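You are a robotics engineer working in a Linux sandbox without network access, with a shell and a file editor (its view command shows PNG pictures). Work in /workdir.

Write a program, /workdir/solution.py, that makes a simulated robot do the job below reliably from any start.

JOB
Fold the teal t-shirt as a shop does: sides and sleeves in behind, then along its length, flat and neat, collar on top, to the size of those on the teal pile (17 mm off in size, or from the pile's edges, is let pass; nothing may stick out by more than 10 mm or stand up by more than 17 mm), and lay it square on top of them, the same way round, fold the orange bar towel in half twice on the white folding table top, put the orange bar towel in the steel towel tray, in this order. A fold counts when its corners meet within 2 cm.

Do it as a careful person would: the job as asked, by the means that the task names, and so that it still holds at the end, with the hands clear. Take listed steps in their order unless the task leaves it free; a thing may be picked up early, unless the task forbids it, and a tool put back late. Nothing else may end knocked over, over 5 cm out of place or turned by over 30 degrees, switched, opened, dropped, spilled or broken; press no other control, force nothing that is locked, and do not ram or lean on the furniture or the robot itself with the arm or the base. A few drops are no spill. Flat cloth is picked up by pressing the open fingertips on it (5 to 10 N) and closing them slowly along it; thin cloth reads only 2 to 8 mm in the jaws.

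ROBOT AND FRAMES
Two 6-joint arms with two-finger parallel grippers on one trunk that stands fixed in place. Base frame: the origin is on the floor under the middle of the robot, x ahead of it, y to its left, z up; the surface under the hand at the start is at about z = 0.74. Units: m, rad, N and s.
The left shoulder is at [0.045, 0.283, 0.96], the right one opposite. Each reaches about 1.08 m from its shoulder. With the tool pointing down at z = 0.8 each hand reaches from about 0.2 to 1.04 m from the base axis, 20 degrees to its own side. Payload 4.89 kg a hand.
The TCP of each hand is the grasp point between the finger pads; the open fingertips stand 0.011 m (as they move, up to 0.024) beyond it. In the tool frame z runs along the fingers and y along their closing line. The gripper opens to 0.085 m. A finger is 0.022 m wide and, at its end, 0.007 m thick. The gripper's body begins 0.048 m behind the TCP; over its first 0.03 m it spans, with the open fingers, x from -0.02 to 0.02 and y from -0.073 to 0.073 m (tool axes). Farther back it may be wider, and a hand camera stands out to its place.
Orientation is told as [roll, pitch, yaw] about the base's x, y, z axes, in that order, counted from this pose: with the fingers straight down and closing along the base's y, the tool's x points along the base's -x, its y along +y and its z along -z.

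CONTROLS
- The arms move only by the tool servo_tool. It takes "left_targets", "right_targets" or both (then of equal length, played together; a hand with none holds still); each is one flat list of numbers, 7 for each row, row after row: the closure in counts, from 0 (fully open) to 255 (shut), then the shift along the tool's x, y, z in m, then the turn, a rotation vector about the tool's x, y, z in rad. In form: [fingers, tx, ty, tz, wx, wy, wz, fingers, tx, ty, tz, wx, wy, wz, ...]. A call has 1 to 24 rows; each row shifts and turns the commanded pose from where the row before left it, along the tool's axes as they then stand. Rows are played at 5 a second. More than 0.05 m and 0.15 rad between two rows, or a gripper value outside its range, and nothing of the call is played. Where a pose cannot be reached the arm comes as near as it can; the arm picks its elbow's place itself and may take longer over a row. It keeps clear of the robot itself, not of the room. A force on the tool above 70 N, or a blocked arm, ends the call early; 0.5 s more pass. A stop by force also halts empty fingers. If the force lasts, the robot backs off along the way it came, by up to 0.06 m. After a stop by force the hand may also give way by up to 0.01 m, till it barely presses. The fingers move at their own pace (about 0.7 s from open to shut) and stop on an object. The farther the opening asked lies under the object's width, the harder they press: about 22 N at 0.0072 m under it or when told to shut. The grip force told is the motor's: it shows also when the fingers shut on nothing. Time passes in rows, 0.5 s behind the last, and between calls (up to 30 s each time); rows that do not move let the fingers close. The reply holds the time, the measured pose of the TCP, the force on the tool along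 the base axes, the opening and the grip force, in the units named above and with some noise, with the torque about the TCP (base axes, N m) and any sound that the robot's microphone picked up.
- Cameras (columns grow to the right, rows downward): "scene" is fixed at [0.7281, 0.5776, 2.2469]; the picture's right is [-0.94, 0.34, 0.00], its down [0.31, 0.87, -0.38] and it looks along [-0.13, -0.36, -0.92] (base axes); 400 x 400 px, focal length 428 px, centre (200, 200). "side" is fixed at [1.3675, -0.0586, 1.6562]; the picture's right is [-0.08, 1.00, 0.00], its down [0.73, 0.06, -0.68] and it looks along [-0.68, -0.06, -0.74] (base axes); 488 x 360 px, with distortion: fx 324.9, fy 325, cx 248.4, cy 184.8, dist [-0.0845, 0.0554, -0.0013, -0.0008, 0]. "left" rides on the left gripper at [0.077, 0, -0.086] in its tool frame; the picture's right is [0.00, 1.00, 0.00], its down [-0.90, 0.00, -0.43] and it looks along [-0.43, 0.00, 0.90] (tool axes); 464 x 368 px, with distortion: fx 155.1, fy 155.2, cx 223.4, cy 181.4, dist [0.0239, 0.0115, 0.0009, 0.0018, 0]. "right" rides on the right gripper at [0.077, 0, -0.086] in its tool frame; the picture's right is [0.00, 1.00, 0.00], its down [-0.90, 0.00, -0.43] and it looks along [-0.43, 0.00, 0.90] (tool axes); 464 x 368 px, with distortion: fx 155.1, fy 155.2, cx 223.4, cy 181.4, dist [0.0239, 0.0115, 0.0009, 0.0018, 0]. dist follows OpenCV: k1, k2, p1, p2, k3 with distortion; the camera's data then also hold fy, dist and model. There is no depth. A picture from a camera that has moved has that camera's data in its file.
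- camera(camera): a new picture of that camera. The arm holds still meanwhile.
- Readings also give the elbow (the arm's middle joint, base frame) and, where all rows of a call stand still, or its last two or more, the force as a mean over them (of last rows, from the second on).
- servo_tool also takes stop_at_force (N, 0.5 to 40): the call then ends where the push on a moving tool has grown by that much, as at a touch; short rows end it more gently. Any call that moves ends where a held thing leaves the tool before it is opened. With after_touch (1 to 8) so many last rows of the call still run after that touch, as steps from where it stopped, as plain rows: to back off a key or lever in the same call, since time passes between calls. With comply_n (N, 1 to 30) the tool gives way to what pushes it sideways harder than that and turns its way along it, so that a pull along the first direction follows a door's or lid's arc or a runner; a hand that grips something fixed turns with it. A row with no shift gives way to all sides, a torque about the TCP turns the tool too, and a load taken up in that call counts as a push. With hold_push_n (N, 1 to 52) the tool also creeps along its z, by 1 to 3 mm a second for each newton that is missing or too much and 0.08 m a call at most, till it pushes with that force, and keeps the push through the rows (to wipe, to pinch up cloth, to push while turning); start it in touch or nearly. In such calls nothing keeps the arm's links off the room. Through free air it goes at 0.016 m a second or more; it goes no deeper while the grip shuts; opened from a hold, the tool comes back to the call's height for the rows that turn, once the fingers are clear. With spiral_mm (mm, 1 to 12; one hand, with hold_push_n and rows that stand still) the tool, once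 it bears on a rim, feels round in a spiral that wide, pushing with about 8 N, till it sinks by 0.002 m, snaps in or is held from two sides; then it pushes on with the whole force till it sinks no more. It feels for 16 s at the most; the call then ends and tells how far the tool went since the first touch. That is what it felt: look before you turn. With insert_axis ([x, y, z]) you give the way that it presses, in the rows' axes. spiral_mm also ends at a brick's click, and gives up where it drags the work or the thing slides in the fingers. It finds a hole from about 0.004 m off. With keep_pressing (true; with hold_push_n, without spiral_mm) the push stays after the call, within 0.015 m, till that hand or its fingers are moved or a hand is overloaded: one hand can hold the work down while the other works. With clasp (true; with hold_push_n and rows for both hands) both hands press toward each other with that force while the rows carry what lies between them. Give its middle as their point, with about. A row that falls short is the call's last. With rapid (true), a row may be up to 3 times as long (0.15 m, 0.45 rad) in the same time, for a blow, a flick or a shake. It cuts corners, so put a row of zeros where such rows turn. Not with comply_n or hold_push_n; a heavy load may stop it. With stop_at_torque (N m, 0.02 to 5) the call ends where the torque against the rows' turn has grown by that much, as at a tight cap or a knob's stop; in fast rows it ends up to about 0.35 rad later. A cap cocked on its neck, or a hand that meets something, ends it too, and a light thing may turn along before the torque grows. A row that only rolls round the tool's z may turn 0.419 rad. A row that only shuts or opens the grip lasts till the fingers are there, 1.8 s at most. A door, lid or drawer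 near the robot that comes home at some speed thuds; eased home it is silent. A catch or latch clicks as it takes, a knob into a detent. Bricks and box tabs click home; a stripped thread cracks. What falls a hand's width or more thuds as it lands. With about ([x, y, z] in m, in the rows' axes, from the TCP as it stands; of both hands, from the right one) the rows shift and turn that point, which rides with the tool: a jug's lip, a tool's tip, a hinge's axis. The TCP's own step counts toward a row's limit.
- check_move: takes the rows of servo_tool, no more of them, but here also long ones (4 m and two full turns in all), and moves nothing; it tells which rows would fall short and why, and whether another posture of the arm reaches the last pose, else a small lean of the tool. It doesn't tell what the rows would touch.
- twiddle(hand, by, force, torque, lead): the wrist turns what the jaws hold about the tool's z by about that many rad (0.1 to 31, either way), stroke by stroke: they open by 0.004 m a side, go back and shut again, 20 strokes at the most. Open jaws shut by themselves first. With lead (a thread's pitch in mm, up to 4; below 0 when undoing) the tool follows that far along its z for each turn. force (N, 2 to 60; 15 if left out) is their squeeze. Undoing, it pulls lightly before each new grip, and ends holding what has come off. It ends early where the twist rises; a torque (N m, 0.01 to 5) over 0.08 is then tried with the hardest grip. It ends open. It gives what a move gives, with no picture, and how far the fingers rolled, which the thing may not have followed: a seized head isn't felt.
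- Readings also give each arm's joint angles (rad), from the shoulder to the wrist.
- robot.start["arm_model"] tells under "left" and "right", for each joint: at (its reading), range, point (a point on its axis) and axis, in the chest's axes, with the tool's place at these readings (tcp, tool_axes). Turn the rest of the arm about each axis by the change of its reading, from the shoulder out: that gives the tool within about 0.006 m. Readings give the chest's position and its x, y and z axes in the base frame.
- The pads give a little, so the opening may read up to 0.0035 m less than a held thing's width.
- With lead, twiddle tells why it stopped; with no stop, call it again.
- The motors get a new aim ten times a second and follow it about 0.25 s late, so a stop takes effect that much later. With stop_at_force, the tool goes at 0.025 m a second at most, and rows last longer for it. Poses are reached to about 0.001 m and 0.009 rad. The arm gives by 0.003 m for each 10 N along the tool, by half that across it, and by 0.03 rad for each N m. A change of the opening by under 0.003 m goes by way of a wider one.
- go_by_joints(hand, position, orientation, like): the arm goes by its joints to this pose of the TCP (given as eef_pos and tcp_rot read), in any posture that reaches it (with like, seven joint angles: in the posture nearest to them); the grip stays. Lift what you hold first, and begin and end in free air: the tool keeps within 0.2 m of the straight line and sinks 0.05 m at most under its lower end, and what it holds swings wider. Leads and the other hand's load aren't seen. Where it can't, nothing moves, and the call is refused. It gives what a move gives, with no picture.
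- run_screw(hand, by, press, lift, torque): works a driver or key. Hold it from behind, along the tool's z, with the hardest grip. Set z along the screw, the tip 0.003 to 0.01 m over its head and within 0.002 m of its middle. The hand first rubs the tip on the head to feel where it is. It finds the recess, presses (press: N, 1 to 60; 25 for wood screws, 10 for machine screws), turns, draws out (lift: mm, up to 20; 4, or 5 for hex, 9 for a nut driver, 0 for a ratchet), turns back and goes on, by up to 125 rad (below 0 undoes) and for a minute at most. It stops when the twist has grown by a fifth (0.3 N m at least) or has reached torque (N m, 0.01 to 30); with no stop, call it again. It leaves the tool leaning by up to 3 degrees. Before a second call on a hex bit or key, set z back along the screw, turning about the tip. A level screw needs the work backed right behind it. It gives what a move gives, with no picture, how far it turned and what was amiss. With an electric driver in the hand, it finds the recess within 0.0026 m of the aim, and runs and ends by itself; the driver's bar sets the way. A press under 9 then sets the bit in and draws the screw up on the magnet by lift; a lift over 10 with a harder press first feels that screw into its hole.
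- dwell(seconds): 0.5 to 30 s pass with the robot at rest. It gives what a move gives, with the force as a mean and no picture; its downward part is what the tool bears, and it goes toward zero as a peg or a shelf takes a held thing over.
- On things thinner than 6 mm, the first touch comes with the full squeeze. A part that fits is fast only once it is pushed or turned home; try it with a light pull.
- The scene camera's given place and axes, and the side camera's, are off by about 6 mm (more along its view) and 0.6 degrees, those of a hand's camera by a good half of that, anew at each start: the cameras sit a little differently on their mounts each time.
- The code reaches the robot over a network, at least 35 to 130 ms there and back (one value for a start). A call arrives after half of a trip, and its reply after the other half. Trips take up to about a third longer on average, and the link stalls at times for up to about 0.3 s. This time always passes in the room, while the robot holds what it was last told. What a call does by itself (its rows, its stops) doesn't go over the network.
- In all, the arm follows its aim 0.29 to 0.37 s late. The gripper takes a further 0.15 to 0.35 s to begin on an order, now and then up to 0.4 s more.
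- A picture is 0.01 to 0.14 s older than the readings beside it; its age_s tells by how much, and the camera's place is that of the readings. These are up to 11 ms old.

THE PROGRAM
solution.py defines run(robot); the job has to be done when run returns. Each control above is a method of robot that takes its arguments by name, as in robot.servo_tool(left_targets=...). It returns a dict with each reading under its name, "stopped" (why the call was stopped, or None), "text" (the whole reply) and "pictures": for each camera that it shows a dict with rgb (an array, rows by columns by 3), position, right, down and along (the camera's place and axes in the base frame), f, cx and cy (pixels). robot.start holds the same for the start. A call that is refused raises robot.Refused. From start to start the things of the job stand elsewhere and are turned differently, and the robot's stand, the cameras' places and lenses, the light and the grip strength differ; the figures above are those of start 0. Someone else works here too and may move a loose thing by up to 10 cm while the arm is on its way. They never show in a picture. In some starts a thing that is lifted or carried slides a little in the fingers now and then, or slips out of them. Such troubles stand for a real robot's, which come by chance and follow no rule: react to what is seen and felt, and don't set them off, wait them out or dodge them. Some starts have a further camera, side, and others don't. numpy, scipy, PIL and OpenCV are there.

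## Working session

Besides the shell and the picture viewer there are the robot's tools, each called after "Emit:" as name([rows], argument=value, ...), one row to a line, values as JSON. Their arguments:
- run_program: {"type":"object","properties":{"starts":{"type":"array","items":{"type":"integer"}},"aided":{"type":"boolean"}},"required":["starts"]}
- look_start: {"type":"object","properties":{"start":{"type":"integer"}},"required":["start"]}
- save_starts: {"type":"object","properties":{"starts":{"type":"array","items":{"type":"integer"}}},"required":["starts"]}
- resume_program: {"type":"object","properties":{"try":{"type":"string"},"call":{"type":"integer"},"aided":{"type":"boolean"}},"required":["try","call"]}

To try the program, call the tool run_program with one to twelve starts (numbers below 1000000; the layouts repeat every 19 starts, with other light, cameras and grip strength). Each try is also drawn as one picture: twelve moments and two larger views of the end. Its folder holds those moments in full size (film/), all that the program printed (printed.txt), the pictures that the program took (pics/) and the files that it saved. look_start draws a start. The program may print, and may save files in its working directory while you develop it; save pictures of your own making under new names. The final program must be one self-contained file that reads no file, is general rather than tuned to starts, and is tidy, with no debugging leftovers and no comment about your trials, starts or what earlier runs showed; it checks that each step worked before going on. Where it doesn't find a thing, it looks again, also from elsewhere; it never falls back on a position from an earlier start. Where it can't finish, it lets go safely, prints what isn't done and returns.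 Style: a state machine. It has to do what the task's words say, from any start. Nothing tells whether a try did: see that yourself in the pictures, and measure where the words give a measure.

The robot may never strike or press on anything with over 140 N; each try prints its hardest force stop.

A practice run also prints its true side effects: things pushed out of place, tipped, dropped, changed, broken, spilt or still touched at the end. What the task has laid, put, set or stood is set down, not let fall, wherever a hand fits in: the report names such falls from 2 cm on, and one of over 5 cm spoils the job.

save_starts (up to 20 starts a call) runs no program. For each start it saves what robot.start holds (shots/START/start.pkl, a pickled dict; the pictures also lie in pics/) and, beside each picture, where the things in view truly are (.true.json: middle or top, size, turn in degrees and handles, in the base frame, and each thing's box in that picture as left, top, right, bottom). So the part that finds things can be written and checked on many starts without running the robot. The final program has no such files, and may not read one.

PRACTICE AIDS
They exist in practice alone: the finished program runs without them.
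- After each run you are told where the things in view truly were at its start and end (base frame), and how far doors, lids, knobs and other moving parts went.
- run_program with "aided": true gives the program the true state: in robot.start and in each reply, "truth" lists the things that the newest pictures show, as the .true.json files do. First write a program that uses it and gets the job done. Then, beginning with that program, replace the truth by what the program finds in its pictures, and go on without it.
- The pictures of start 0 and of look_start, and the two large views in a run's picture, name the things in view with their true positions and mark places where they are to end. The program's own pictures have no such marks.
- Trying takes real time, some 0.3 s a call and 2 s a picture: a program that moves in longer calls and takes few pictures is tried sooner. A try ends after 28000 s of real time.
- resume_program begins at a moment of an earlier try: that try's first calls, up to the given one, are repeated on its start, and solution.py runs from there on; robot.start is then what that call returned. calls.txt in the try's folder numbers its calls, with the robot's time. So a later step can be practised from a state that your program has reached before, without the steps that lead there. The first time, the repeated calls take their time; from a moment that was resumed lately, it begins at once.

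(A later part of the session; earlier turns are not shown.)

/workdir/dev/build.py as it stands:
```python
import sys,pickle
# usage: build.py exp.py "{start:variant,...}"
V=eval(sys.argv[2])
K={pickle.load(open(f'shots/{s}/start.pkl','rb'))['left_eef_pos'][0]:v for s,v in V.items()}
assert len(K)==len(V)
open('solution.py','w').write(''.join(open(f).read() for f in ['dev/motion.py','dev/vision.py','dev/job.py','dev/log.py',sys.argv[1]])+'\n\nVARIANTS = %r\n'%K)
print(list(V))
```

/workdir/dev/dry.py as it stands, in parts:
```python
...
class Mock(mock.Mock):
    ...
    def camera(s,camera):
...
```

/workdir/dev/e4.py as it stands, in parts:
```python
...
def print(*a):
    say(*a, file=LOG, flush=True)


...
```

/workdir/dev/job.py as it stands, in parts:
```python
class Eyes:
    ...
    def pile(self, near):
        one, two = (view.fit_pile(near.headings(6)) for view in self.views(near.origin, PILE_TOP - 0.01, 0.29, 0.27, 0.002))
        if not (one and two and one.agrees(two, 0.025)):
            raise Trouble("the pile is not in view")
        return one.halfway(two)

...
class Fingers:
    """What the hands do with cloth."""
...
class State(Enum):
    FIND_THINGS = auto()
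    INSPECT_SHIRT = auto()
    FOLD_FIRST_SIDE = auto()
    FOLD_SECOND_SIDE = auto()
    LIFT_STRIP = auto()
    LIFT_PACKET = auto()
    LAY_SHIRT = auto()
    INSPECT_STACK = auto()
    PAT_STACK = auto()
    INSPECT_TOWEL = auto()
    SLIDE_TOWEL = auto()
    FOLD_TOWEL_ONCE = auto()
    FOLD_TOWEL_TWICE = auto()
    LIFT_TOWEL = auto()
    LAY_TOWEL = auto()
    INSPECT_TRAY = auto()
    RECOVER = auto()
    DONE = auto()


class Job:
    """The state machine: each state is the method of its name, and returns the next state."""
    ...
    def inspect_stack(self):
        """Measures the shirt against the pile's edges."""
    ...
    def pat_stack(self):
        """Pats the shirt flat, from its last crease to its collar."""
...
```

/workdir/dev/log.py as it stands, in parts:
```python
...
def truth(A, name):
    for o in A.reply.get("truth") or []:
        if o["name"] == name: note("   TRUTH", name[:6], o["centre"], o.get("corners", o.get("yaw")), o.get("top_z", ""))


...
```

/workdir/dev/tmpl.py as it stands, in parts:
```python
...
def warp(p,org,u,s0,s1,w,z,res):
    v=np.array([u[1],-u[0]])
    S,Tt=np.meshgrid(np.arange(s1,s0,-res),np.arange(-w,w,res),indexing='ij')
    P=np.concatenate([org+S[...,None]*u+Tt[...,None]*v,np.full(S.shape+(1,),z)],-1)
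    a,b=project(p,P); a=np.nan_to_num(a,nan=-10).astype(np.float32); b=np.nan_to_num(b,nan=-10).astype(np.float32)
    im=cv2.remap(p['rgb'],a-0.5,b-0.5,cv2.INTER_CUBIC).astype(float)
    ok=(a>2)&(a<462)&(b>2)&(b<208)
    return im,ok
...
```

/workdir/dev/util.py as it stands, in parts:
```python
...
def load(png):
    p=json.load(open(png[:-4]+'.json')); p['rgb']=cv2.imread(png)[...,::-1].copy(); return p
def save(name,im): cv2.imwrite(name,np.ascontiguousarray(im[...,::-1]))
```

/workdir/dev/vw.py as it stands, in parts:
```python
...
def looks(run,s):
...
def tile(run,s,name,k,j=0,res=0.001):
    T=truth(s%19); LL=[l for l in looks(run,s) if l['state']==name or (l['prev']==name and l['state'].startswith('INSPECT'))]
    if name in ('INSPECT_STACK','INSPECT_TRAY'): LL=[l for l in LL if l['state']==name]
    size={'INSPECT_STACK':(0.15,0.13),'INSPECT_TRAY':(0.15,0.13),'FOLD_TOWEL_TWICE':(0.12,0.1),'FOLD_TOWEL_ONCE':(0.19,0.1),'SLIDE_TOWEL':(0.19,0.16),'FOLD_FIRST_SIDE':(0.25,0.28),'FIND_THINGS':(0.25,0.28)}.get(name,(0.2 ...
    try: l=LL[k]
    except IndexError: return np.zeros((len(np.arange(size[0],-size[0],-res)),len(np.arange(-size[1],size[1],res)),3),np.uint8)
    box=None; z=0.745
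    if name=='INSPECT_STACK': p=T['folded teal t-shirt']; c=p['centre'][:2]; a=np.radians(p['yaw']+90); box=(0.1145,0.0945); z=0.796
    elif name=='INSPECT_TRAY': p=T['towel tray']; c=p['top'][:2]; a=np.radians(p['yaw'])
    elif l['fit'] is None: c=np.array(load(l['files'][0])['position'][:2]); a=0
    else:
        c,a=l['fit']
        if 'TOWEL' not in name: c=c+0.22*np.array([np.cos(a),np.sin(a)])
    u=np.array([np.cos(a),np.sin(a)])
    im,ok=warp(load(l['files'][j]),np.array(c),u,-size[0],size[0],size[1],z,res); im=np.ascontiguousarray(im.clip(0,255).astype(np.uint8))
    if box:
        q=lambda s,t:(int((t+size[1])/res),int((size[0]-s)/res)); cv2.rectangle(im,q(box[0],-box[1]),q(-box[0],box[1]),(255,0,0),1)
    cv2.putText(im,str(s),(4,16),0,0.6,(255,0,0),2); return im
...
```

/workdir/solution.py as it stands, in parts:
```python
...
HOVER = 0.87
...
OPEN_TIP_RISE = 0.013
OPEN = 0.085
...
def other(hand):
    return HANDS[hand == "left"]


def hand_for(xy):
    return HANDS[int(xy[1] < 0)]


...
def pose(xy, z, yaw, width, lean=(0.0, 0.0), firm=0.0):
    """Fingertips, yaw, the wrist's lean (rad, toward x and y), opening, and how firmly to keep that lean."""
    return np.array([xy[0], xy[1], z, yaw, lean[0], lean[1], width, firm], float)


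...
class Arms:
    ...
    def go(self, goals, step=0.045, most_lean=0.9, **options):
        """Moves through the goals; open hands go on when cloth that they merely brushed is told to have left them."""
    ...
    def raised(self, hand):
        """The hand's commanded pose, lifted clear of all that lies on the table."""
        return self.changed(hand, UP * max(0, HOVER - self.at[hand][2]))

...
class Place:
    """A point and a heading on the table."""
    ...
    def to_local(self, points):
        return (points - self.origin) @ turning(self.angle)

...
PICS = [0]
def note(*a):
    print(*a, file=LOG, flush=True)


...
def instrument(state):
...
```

View /workdir/dev/o.png

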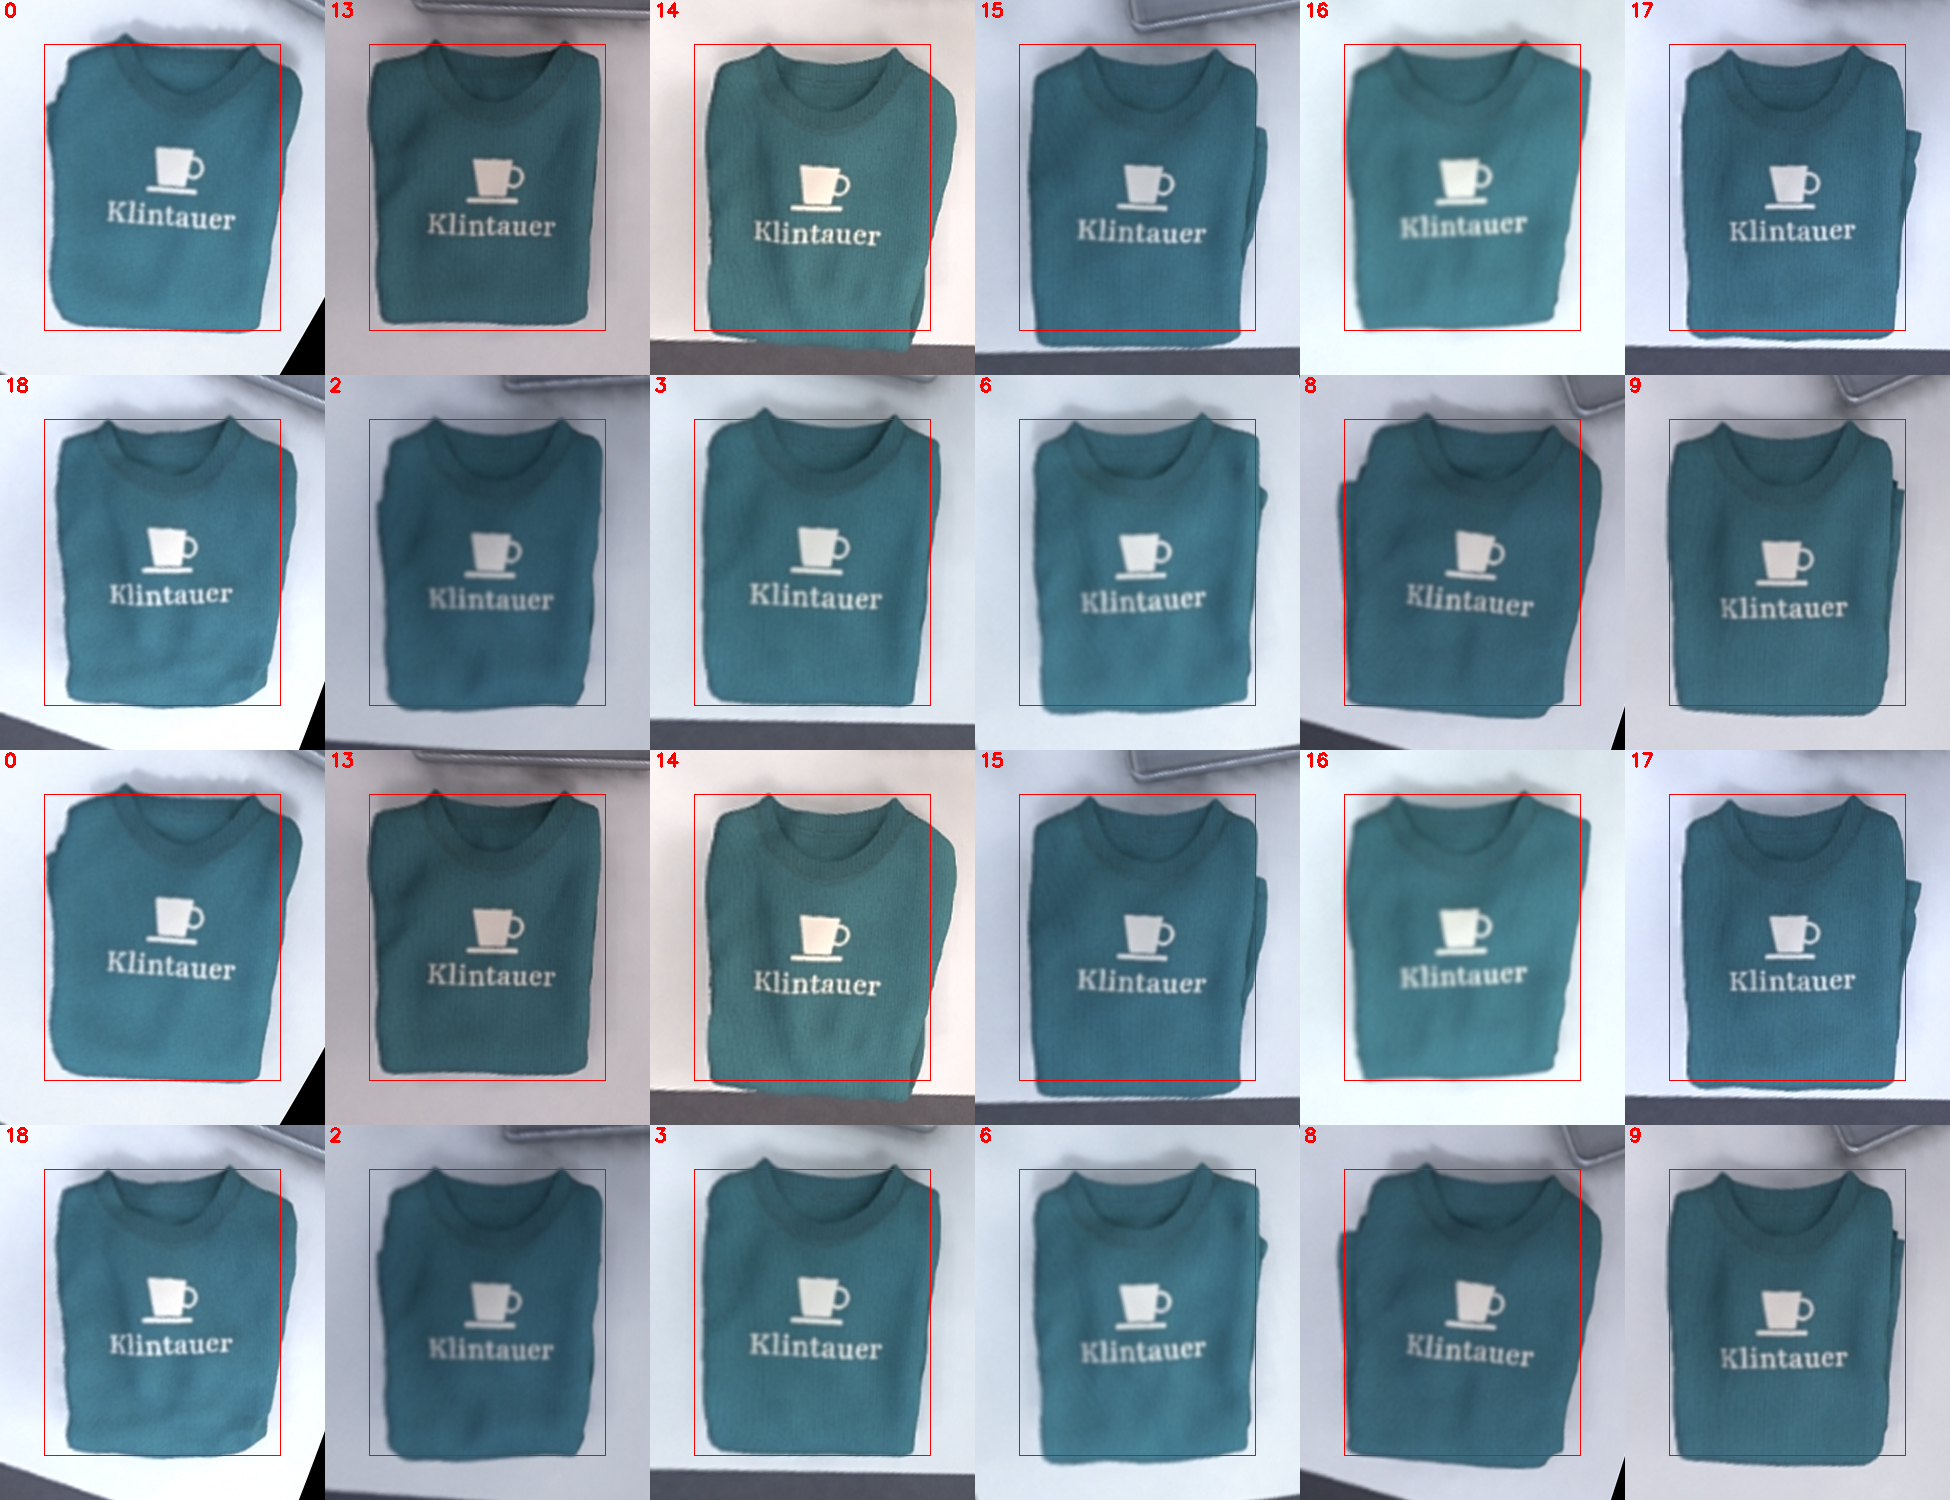

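```bash
cd /workdir; cat > dev/sw.py <<'EOF'
"""sw.py RUN starts: edges of the strip (mm, about the print's middle; + = near-hand side) and of the stack, side by side"""
import sys; sys.path.insert(0,'dev')
from vw import *
def outline(f,c,u,z,half,res=0.0005):
    im,ok=warp(load(f),c,u,-half,half,0.14,z,res); im=im.clip(0,255)
    w=np.median(im.reshape(-1,3)[im.reshape(-1,3).min(1)>np.percentile(im.min(2),85)],axis=0); n=im/w
    t=cv2.GaussianBlur((n[...,1]-n[...,0])/(n[...,1]+n[...,0]+0.08),(0,0),1.5); m=(t>0.4*np.median(t[t>0.17])).astype(np.uint8)
    C=max(cv2.findContours(m,cv2.RETR_EXTERNAL,cv2.CHAIN_APPROX_NONE)[0],key=cv2.contourArea); full=cv2.drawContours(m*0,[C],-1,1,-1)
    g=n[...,0]*cv2.erode(full,np.ones((41,41),np.uint8)); hi=np.percentile(g[g>0],99.7); lo=np.median(g[g>0]); L=g>(0.45*hi+0.55*lo)
    ys,xs=np.nonzero(L); P=C[:,0]
    return P[:,0]*res-0.14,half-P[:,1]*res,(xs*res-0.14).mean(),(half-ys*res).mean()
def edges(files,c,u,z,half,stations):
    R=[]
    for f in files:
        X,Y,cx,cy=outline(f,c,u,z,half); r=[]
        for y in stations:
            q=X[np.abs(Y-y)<0.006]-cx; r.append((q.min(),q.max()) if len(q) else (np.nan,np.nan))
        R.append(r)
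    return 1000*np.mean(R,0)
A=[];B=[]
for run,S in zip(sys.argv[1::2],sys.argv[2::2]):
  for s in eval(S):
    LL=looks(run,s); l=[l for l in LL if l['prev']=='FOLD_SECOND_SIDE'][-1]; c,a=l['fit']; u=np.array([np.cos(a),np.sin(a)])
    e=edges(l['files'],c+0.22*u,u,0.747,0.26,np.array([0.015,0.08,0.22,0.3,0.36,0.4])-0.22)
    p=truth(s%19)['folded teal t-shirt']; a=np.radians(p['yaw']+90); u=np.array([np.cos(a),np.sin(a)])
    k=edges([l for l in LL if l['state']=='INSPECT_STACK'][-1]['files'],np.array(p['centre'][:2]),u,0.797,0.16,[-0.09,-0.04,0,0.03,0.055,0.08])
    A.append(e);B.append(k)
    print(run,'%4d'%s,'strip',*['%4.0f/%3.0f'%tuple(x) for x in e],'| stack',*['%4.0f/%3.0f'%tuple(x) for x in k])
for n,f in (('mean',np.nanmean),('sd  ',np.nanstd)): print(n,'    strip',*['%4.0f/%3.0f'%tuple(x) for x in f(A,0)],'| stack',*['%4.0f/%3.0f'%tuple(x) for x in f(B,0)])
EOF
python dev/sw.py 017 "[0,13,14,15,16,17,18,2,3,6,8,9]" 020 "[228,229,231,232,234,235,236,237,241,242,244,246]"
```

```text
017    0 strip  -90/ 85  -86/ 82  -85/ 82  -85/ 80  -82/ 80  -82/ 79 | stack  -96/ 72  -97/ 81  -96/ 90 -100/ 94 -101/100  -95/101
017   13 strip  -85/ 86  -82/ 83  -82/ 79  -80/ 77  -80/ 80  -80/ 81 | stack  -91/ 74  -93/ 77  -95/ 81  -97/ 83  -99/ 84  -98/ 84
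017   14 strip  -83/ 84  -81/ 81  -81/ 83  -81/ 83  -84/ 83  -82/ 83 | stack  -89/ 81  -87/ 91  -90/101  -91/106  -91/107  -88/102
017   15 strip  -91/ 83  -85/ 81  -83/ 80  -83/ 78  -83/ 77  -82/ 77 | stack  -87/ 77  -89/ 86  -91/ 95  -91/ 96  -90/ 92  -90/ 90
017   16 strip  -87/ 80  -86/ 76  -86/ 77  -84/ 76  -85/ 77  -85/ 76 | stack  -85/ 75  -87/ 84  -91/ 90  -93/ 94  -93/ 98  -90/ 99
017   17 strip  -89/ 84  -83/ 82  -83/ 82  -83/ 82  -85/ 82  -84/ 82 | stack  -83/ 84  -85/ 87  -87/ 97  -87/101  -88/ 90  -85/ 87
017   18 strip  -89/ 87  -86/ 85  -85/ 84  -85/ 85  -87/ 86  -85/ 86 | stack  -81/ 78  -84/ 88  -87/ 95  -89/100  -91/100  -89/ 99
017    2 strip  -91/ 79  -87/ 81  -85/ 80  -85/ 79  -87/ 79  -88/ 80 | stack  -83/ 76  -86/ 80  -89/ 83  -92/ 85  -91/ 86  -88/ 86
017    3 strip  -87/ 85  -84/ 81  -83/ 81  -82/ 78  -83/ 79  -82/ 80 | stack  -89/ 80  -91/ 86  -92/ 88  -93/ 94  -92/ 97  -91/ 96
017    6 strip  -81/ 81  -82/ 85  -84/ 85  -83/ 85  -85/ 86  -84/ 87 | stack  -82/ 84  -84/ 86  -87/ 89  -87/ 92  -88/ 96  -88/ 90
017    8 strip  -87/ 87  -87/ 84  -83/ 84  -83/ 82  -84/ 81  -82/ 80 | stack -100/ 73 -103/ 85 -105/ 93 -107/ 99 -108/100  -94/ 98
017    9 strip  -88/ 85  -84/ 81  -81/ 81  -82/ 78  -83/ 77  -81/ 77 | stack  -88/ 80  -89/ 82  -92/ 88  -92/ 91  -93/ 94  -92/ 85
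020  228 strip  -83/ 81  -82/ 80  -81/ 80  -82/ 79  -83/ 82  -82/ 80 | stack  -84/ 80  -89/ 85  -98/ 88  -98/ 90  -99/ 90  -92/ 90
020  229 strip  -84/ 82  -84/ 79  -83/ 81  -83/ 80  -83/ 79  -81/ 77 | stack  -90/ 80  -90/ 89  -94/ 96  -95/101  -95/101  -95/100
020  231 strip  -90/ 85  -86/ 83  -85/ 83  -84/ 83  -86/ 83  -84/ 81 | stack  -84/ 80  -87/ 89  -89/ 95  -90/ 98  -90/101  -88/104
020  232 strip  -89/ 86  -85/ 84  -83/ 85  -83/ 82  -84/ 82  -83/ 82 | stack  -89/ 80  -88/ 89  -88/ 98  -89/105  -89/108  -86/105
020  234 strip  -93/ 81  -87/ 82  -84/ 82  -84/ 79  -87/ 79  -87/ 80 | stack  -95/ 71  -98/ 77 -100/ 81 -103/ 82 -107/ 84 -102/ 85
020  235 strip  -87/ 87  -82/ 83  -80/ 83  -80/ 83  -82/ 83  -82/ 82 | stack  -81/ 88  -81/ 91  -83/100  -84/110  -84/113  -82/110
020  236 strip  -91/ 82  -90/ 80  -85/ 81  -85/ 77  -87/ 77  -85/ 77 | stack  -79/ 85  -80/ 88  -80/ 98  -78/102  -78/ 98  -76/ 91
020  237 strip  -84/ 84  -82/ 82  -83/ 82  -81/ 81  -82/ 81  -81/ 81 | stack  -86/ 80  -87/ 86  -88/ 90  -90/ 95  -89/ 94  -87/ 96
020  241 strip  -94/ 85  -90/ 83  -86/ 81  -85/ 79  -87/ 80  -87/ 79 | stack  -91/ 77  -93/ 80  -97/ 83 -100/ 84 -103/ 86 -103/ 86
020  242 strip  -85/ 91  -84/ 86  -84/ 83  -81/ 82  -80/ 82  -78/ 82 | stack  -82/ 81  -82/ 86  -82/ 92  -81/ 94  -81/ 94  -79/ 92
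020  244 strip  -85/ 79  -86/ 76  -86/ 78  -86/ 78  -86/ 78  -84/ 77 | stack  -95/ 72  -95/ 78  -95/ 83  -95/ 88  -94/ 92  -92/ 93
020  246 strip  -85/ 77  -83/ 79  -82/ 77  -83/ 76  -85/ 78  -82/ 79 | stack  -89/ 74  -91/ 81  -94/ 85  -95/ 88  -94/ 90  -92/ 90
mean     strip  -87/ 84  -85/ 82  -83/ 81  -83/ 80  -84/ 80  -83/ 80 | stack  -87/ 78  -89/ 85  -91/ 91  -92/ 95  -93/ 96  -90/ 94
sd       strip    3/  3    2/  2    2/  2    2/  3    2/  3    2/  3 | stack    5/  4    5/  4    6/  6    7/  7    7/  7    6/  7
```

```bash
cd /workdir; cp dev/job.py dev/job_v4.py; cat > dev/x9.py <<'EOF'


def prepare():
    pass


def run(robot):
    job = Job(robot)
    y = min(robot.start["left_eef_pos"][1], 9) + robot.start["right_eef_pos"][1]
    job.pile = Place((0.5474, -0.3997), np.radians(9.0)) if y < 0 else Place((0.7393, 0.3846), np.radians(-164.4))
    job.near = hand_for(job.pile.origin); job.far = other(job.near); job.patted = False; job.towel_at = np.zeros(2)
    for state in State:
        if state is not State.DONE: instrument(state)
    if MODE != "real":
        def pat(self, hand, points, yaw, z):
            z -= OPEN_TIP_RISE
            self.arms.go({hand: [self.arms.raised(hand), pose(points[0], HOVER, yaw, OPEN)]})
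            real = robot.servo_tool

            def servo(**k):
                r = real(**k); robot.camera(camera=hand); PICS[0] += 1
                note("   patpic", PICS[0] - 1, np.round(job.pile.to_local(np.array(r[hand + "_eef_pos"][:2])), 3), r[hand + "_eef_pos"][2], r[hand + "_wrist_force"], r["stopped"])
                return r

            class R: servo_tool = staticmethod(servo)
            self.arms.robot = R
            self.arms.go({hand: [pose(xy, z + above, yaw, OPEN, firm=1) for xy in points for above in MODE]})
            self.arms.robot = robot
        Fingers.pat = pat
    job.inspect_stack(); job.pat_stack(); job.inspect_stack()


MODE = (0.045, 0.045, 0.012, 0.003, 0, 0, 0.045)
EOF
python dev/build.py dev/x9.py "{}"; python -c "import ast;ast.parse(open('solution.py').read())"
```

```text
[]
```

Emit:
resume_program(try="020_start235", call=59, aided=true)

```text
start 235: the program ran to its end; ended at 198 s after 22 calls; force stops 0; side effects: none; picture: runs/021_start235/film.png
truly, at the start (base frame, m): teal t-shirt middle [0.661, -0.05, 0.742]; orange bar towel middle [0.634, 0.403, 0.741]; white folding table top top [0.73, -0.05, 0.74], turned -90.0 degrees; towel tray top [0.846, -0.523, 0.744], turned 116.0 degrees; folded teal t-shirt middle [0.549, -0.399, 0.771], turned -81.0 degrees; folded teal t-shirt middle [0.551, -0.402, 0.75], turned -84.0 degrees
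truly, at the end (base frame, m): teal t-shirt middle [0.533, -0.397, 0.794]; orange bar towel middle [0.634, 0.403, 0.741]; white folding table top top [0.73, -0.05, 0.74], turned -90.0 degrees; towel tray top [0.846, -0.523, 0.744], turned 116.0 degrees; folded teal t-shirt middle [0.549, -0.399, 0.771], turned -81.0 degrees; folded teal t-shirt middle [0.551, -0.402, 0.75], turned -84.0 degrees; steel towel tray middle [0.846, -0.523, 0.75], turned 116.0 degrees
```

```bash
cd /workdir; cat runs/021_start235/log.txt | cut -c1-220; ls runs/021_start235/pics | head -40; tail -3 solution.py
```

```text
INSPECT_STACK t=142.2
   pics 0 1
   TRUTH teal t [0.536, -0.4, 0.799] [[0.66, -0.471, 0.792], [0.63, -0.293, 0.787], [0.435, -0.34, 0.796], [0.463, -0.488, 0.828]] 0.835
   stack [-0.113 -0.097] [0.116 0.093]
PAT_STACK t=155.5
   patpic 2 [-0.096  0.031] 0.8419 [0.6, -0.5, 0.3] None
   patpic 3 [-0.072 -0.022] 0.7988 [-0.2, 1.1, 6.8] None
   patpic 4 [-0.016 -0.   ] 0.8413 [0.3, -1.2, -0.3] None
   patpic 5 [ 0.048 -0.03 ] 0.8432 [0.8, -1.5, 0.0] None
   patpic 6 [ 0.08  -0.029] 0.8075 [0.3, -0.6, -0.2] None
   patpic 7 [ 0.079 -0.028] 0.8432 [-0.5, -0.2, 0.5] None
INSPECT_STACK t=189.0
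   pics 8 9
   TRUTH teal t [0.533, -0.397, 0.794] [[0.642, -0.493, 0.784], [0.634, -0.293, 0.784], [0.432, -0.331, 0.803], [0.451, -0.473, 0.812]] 0.829
   stack [-0.121 -0.104] [0.117 0.095]
084_right.json
084_right.png
087_right.json
087_right.png
091_right.json
091_right.png
093_right.json
093_right.png
096_right.json
096_right.png
098_right.json
098_right.png
101_right.json
101_right.png
103_right.json
103_right.png
105_right.json
105_right.png
108_right.json
108_right.png


VARIANTS = {}
```

```bash
cd /workdir; cat > dev/pp.py <<'EOF'
import sys,glob; from PIL import Image; import numpy as np
F=[f for f in sorted(glob.glob(f'runs/{sys.argv[1]}/pics/*.png')) if '/000_' not in f]
I=[np.array(Image.open(f).convert('RGB').crop((83,60,363,300)).resize((560,480),Image.LANCZOS)) for f in F[1:-1]]
while len(I)%4: I.append(I[0]*0)
Image.fromarray(np.vstack([np.hstack(I[i:i+4]) for i in range(0,len(I),4)])).save('dev/o.png')
EOF
python dev/pp.py 021_start235
```

```text
(no output)
```

View /workdir/dev/o.png

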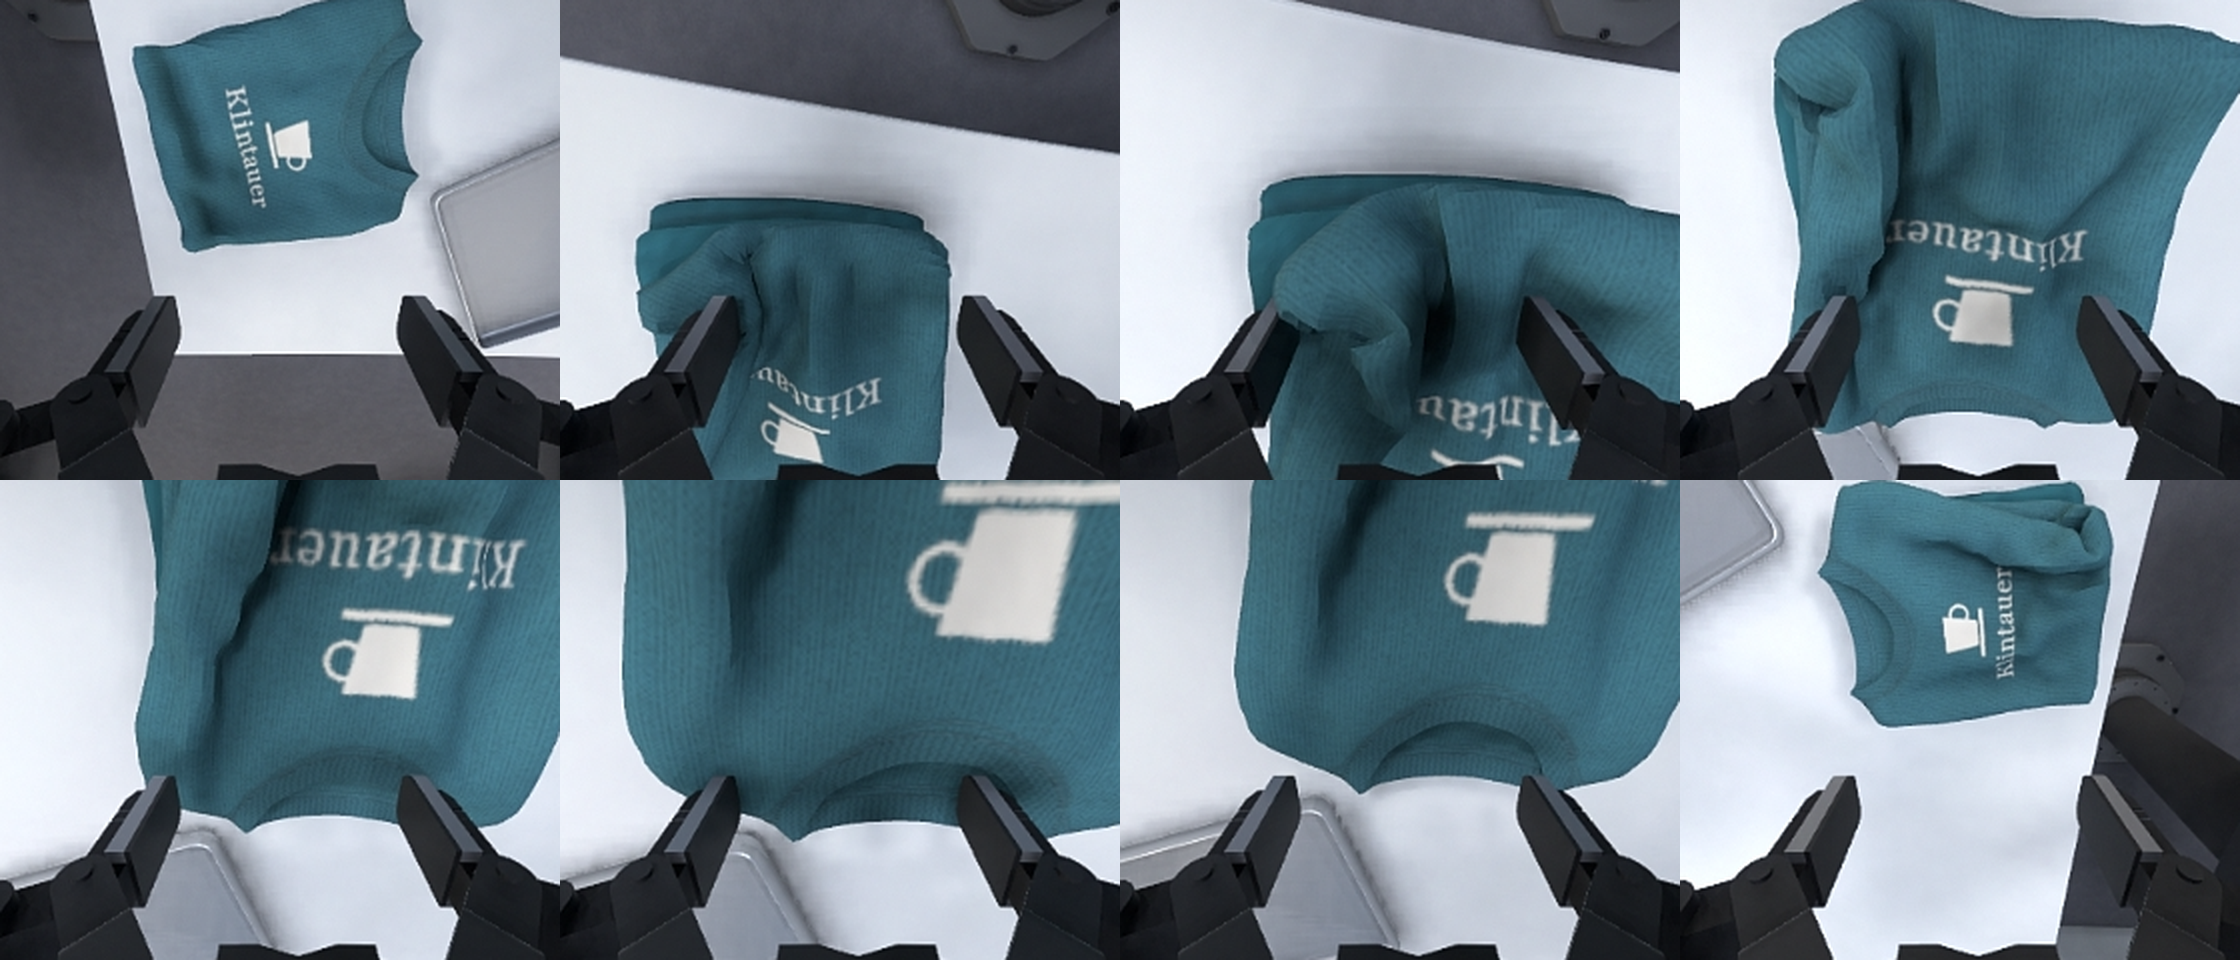

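```bash
cd /workdir; sed -i 's/^MODE = .*/MODE = (0.08, 0.08, 0.04, 0.012, 0.003, 0, 0, 0.035, 0.08, 0.08)/' dev/x9.py; python dev/build.py dev/x9.py "{}"
```

```text
[]
```

Emit:
resume_program(try="020_start235", call=59, aided=true)

```text
start 235: the program ran to its end; ended at 210 s after 26 calls; force stops 0; side effects: none; picture: runs/022_start235/film.png
truly, at the start (base frame, m): teal t-shirt middle [0.661, -0.05, 0.742]; orange bar towel middle [0.634, 0.403, 0.741]; white folding table top top [0.73, -0.05, 0.74], turned -90.0 degrees; towel tray top [0.846, -0.523, 0.744], turned 116.0 degrees; folded teal t-shirt middle [0.549, -0.399, 0.771], turned -81.0 degrees; folded teal t-shirt middle [0.551, -0.402, 0.75], turned -84.0 degrees
truly, at the end (base frame, m): teal t-shirt middle [0.534, -0.399, 0.794]; orange bar towel middle [0.634, 0.403, 0.741]; white folding table top top [0.73, -0.05, 0.74], turned -90.0 degrees; towel tray top [0.846, -0.523, 0.744], turned 116.0 degrees; folded teal t-shirt middle [0.549, -0.399, 0.771], turned -81.0 degrees; folded teal t-shirt middle [0.551, -0.402, 0.75], turned -84.0 degrees; steel towel tray middle [0.846, -0.523, 0.75], turned 116.0 degrees
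```

```bash
cd /workdir; cat runs/022_start235/log.txt | cut -c1-220; python dev/pp.py 022_start235
```

```text
INSPECT_STACK t=142.2
   pics 0 1
   TRUTH teal t [0.536, -0.4, 0.799] [[0.66, -0.471, 0.792], [0.63, -0.293, 0.787], [0.435, -0.34, 0.796], [0.463, -0.488, 0.828]] 0.835
   stack [-0.113 -0.097] [0.115 0.094]
PAT_STACK t=155.1
   patpic 2 [-0.095  0.011] 0.8097 [0.3, 0.1, 0.3] None
   patpic 3 [-0.073  0.023] 0.8315 [-0.2, -0.7, -0.5] None
   patpic 4 [-0.04  -0.029] 0.8758 [0.1, 0.4, 0.7] None
   patpic 5 [-0.016  0.   ] 0.8024 [0.1, -0.2, 3.0] None
   patpic 6 [ 0.006 -0.028] 0.8311 [-0.1, -1.0, -0.3] None
   patpic 7 [0.051 0.03 ] 0.8771 [-0.1, 0.9, 0.6] None
   patpic 8 [ 0.081 -0.028] 0.8084 [-0.1, 0.4, 0.7] None
   patpic 9 [ 0.082 -0.029] 0.8764 [0.2, -0.5, -0.1] None
INSPECT_STACK t=201.4
   pics 10 11
   TRUTH teal t [0.534, -0.399, 0.794] [[0.658, -0.47, 0.789], [0.631, -0.291, 0.786], [0.431, -0.335, 0.801], [0.454, -0.486, 0.806]] 0.816
   stack [-0.121 -0.096] [0.115 0.094]
```

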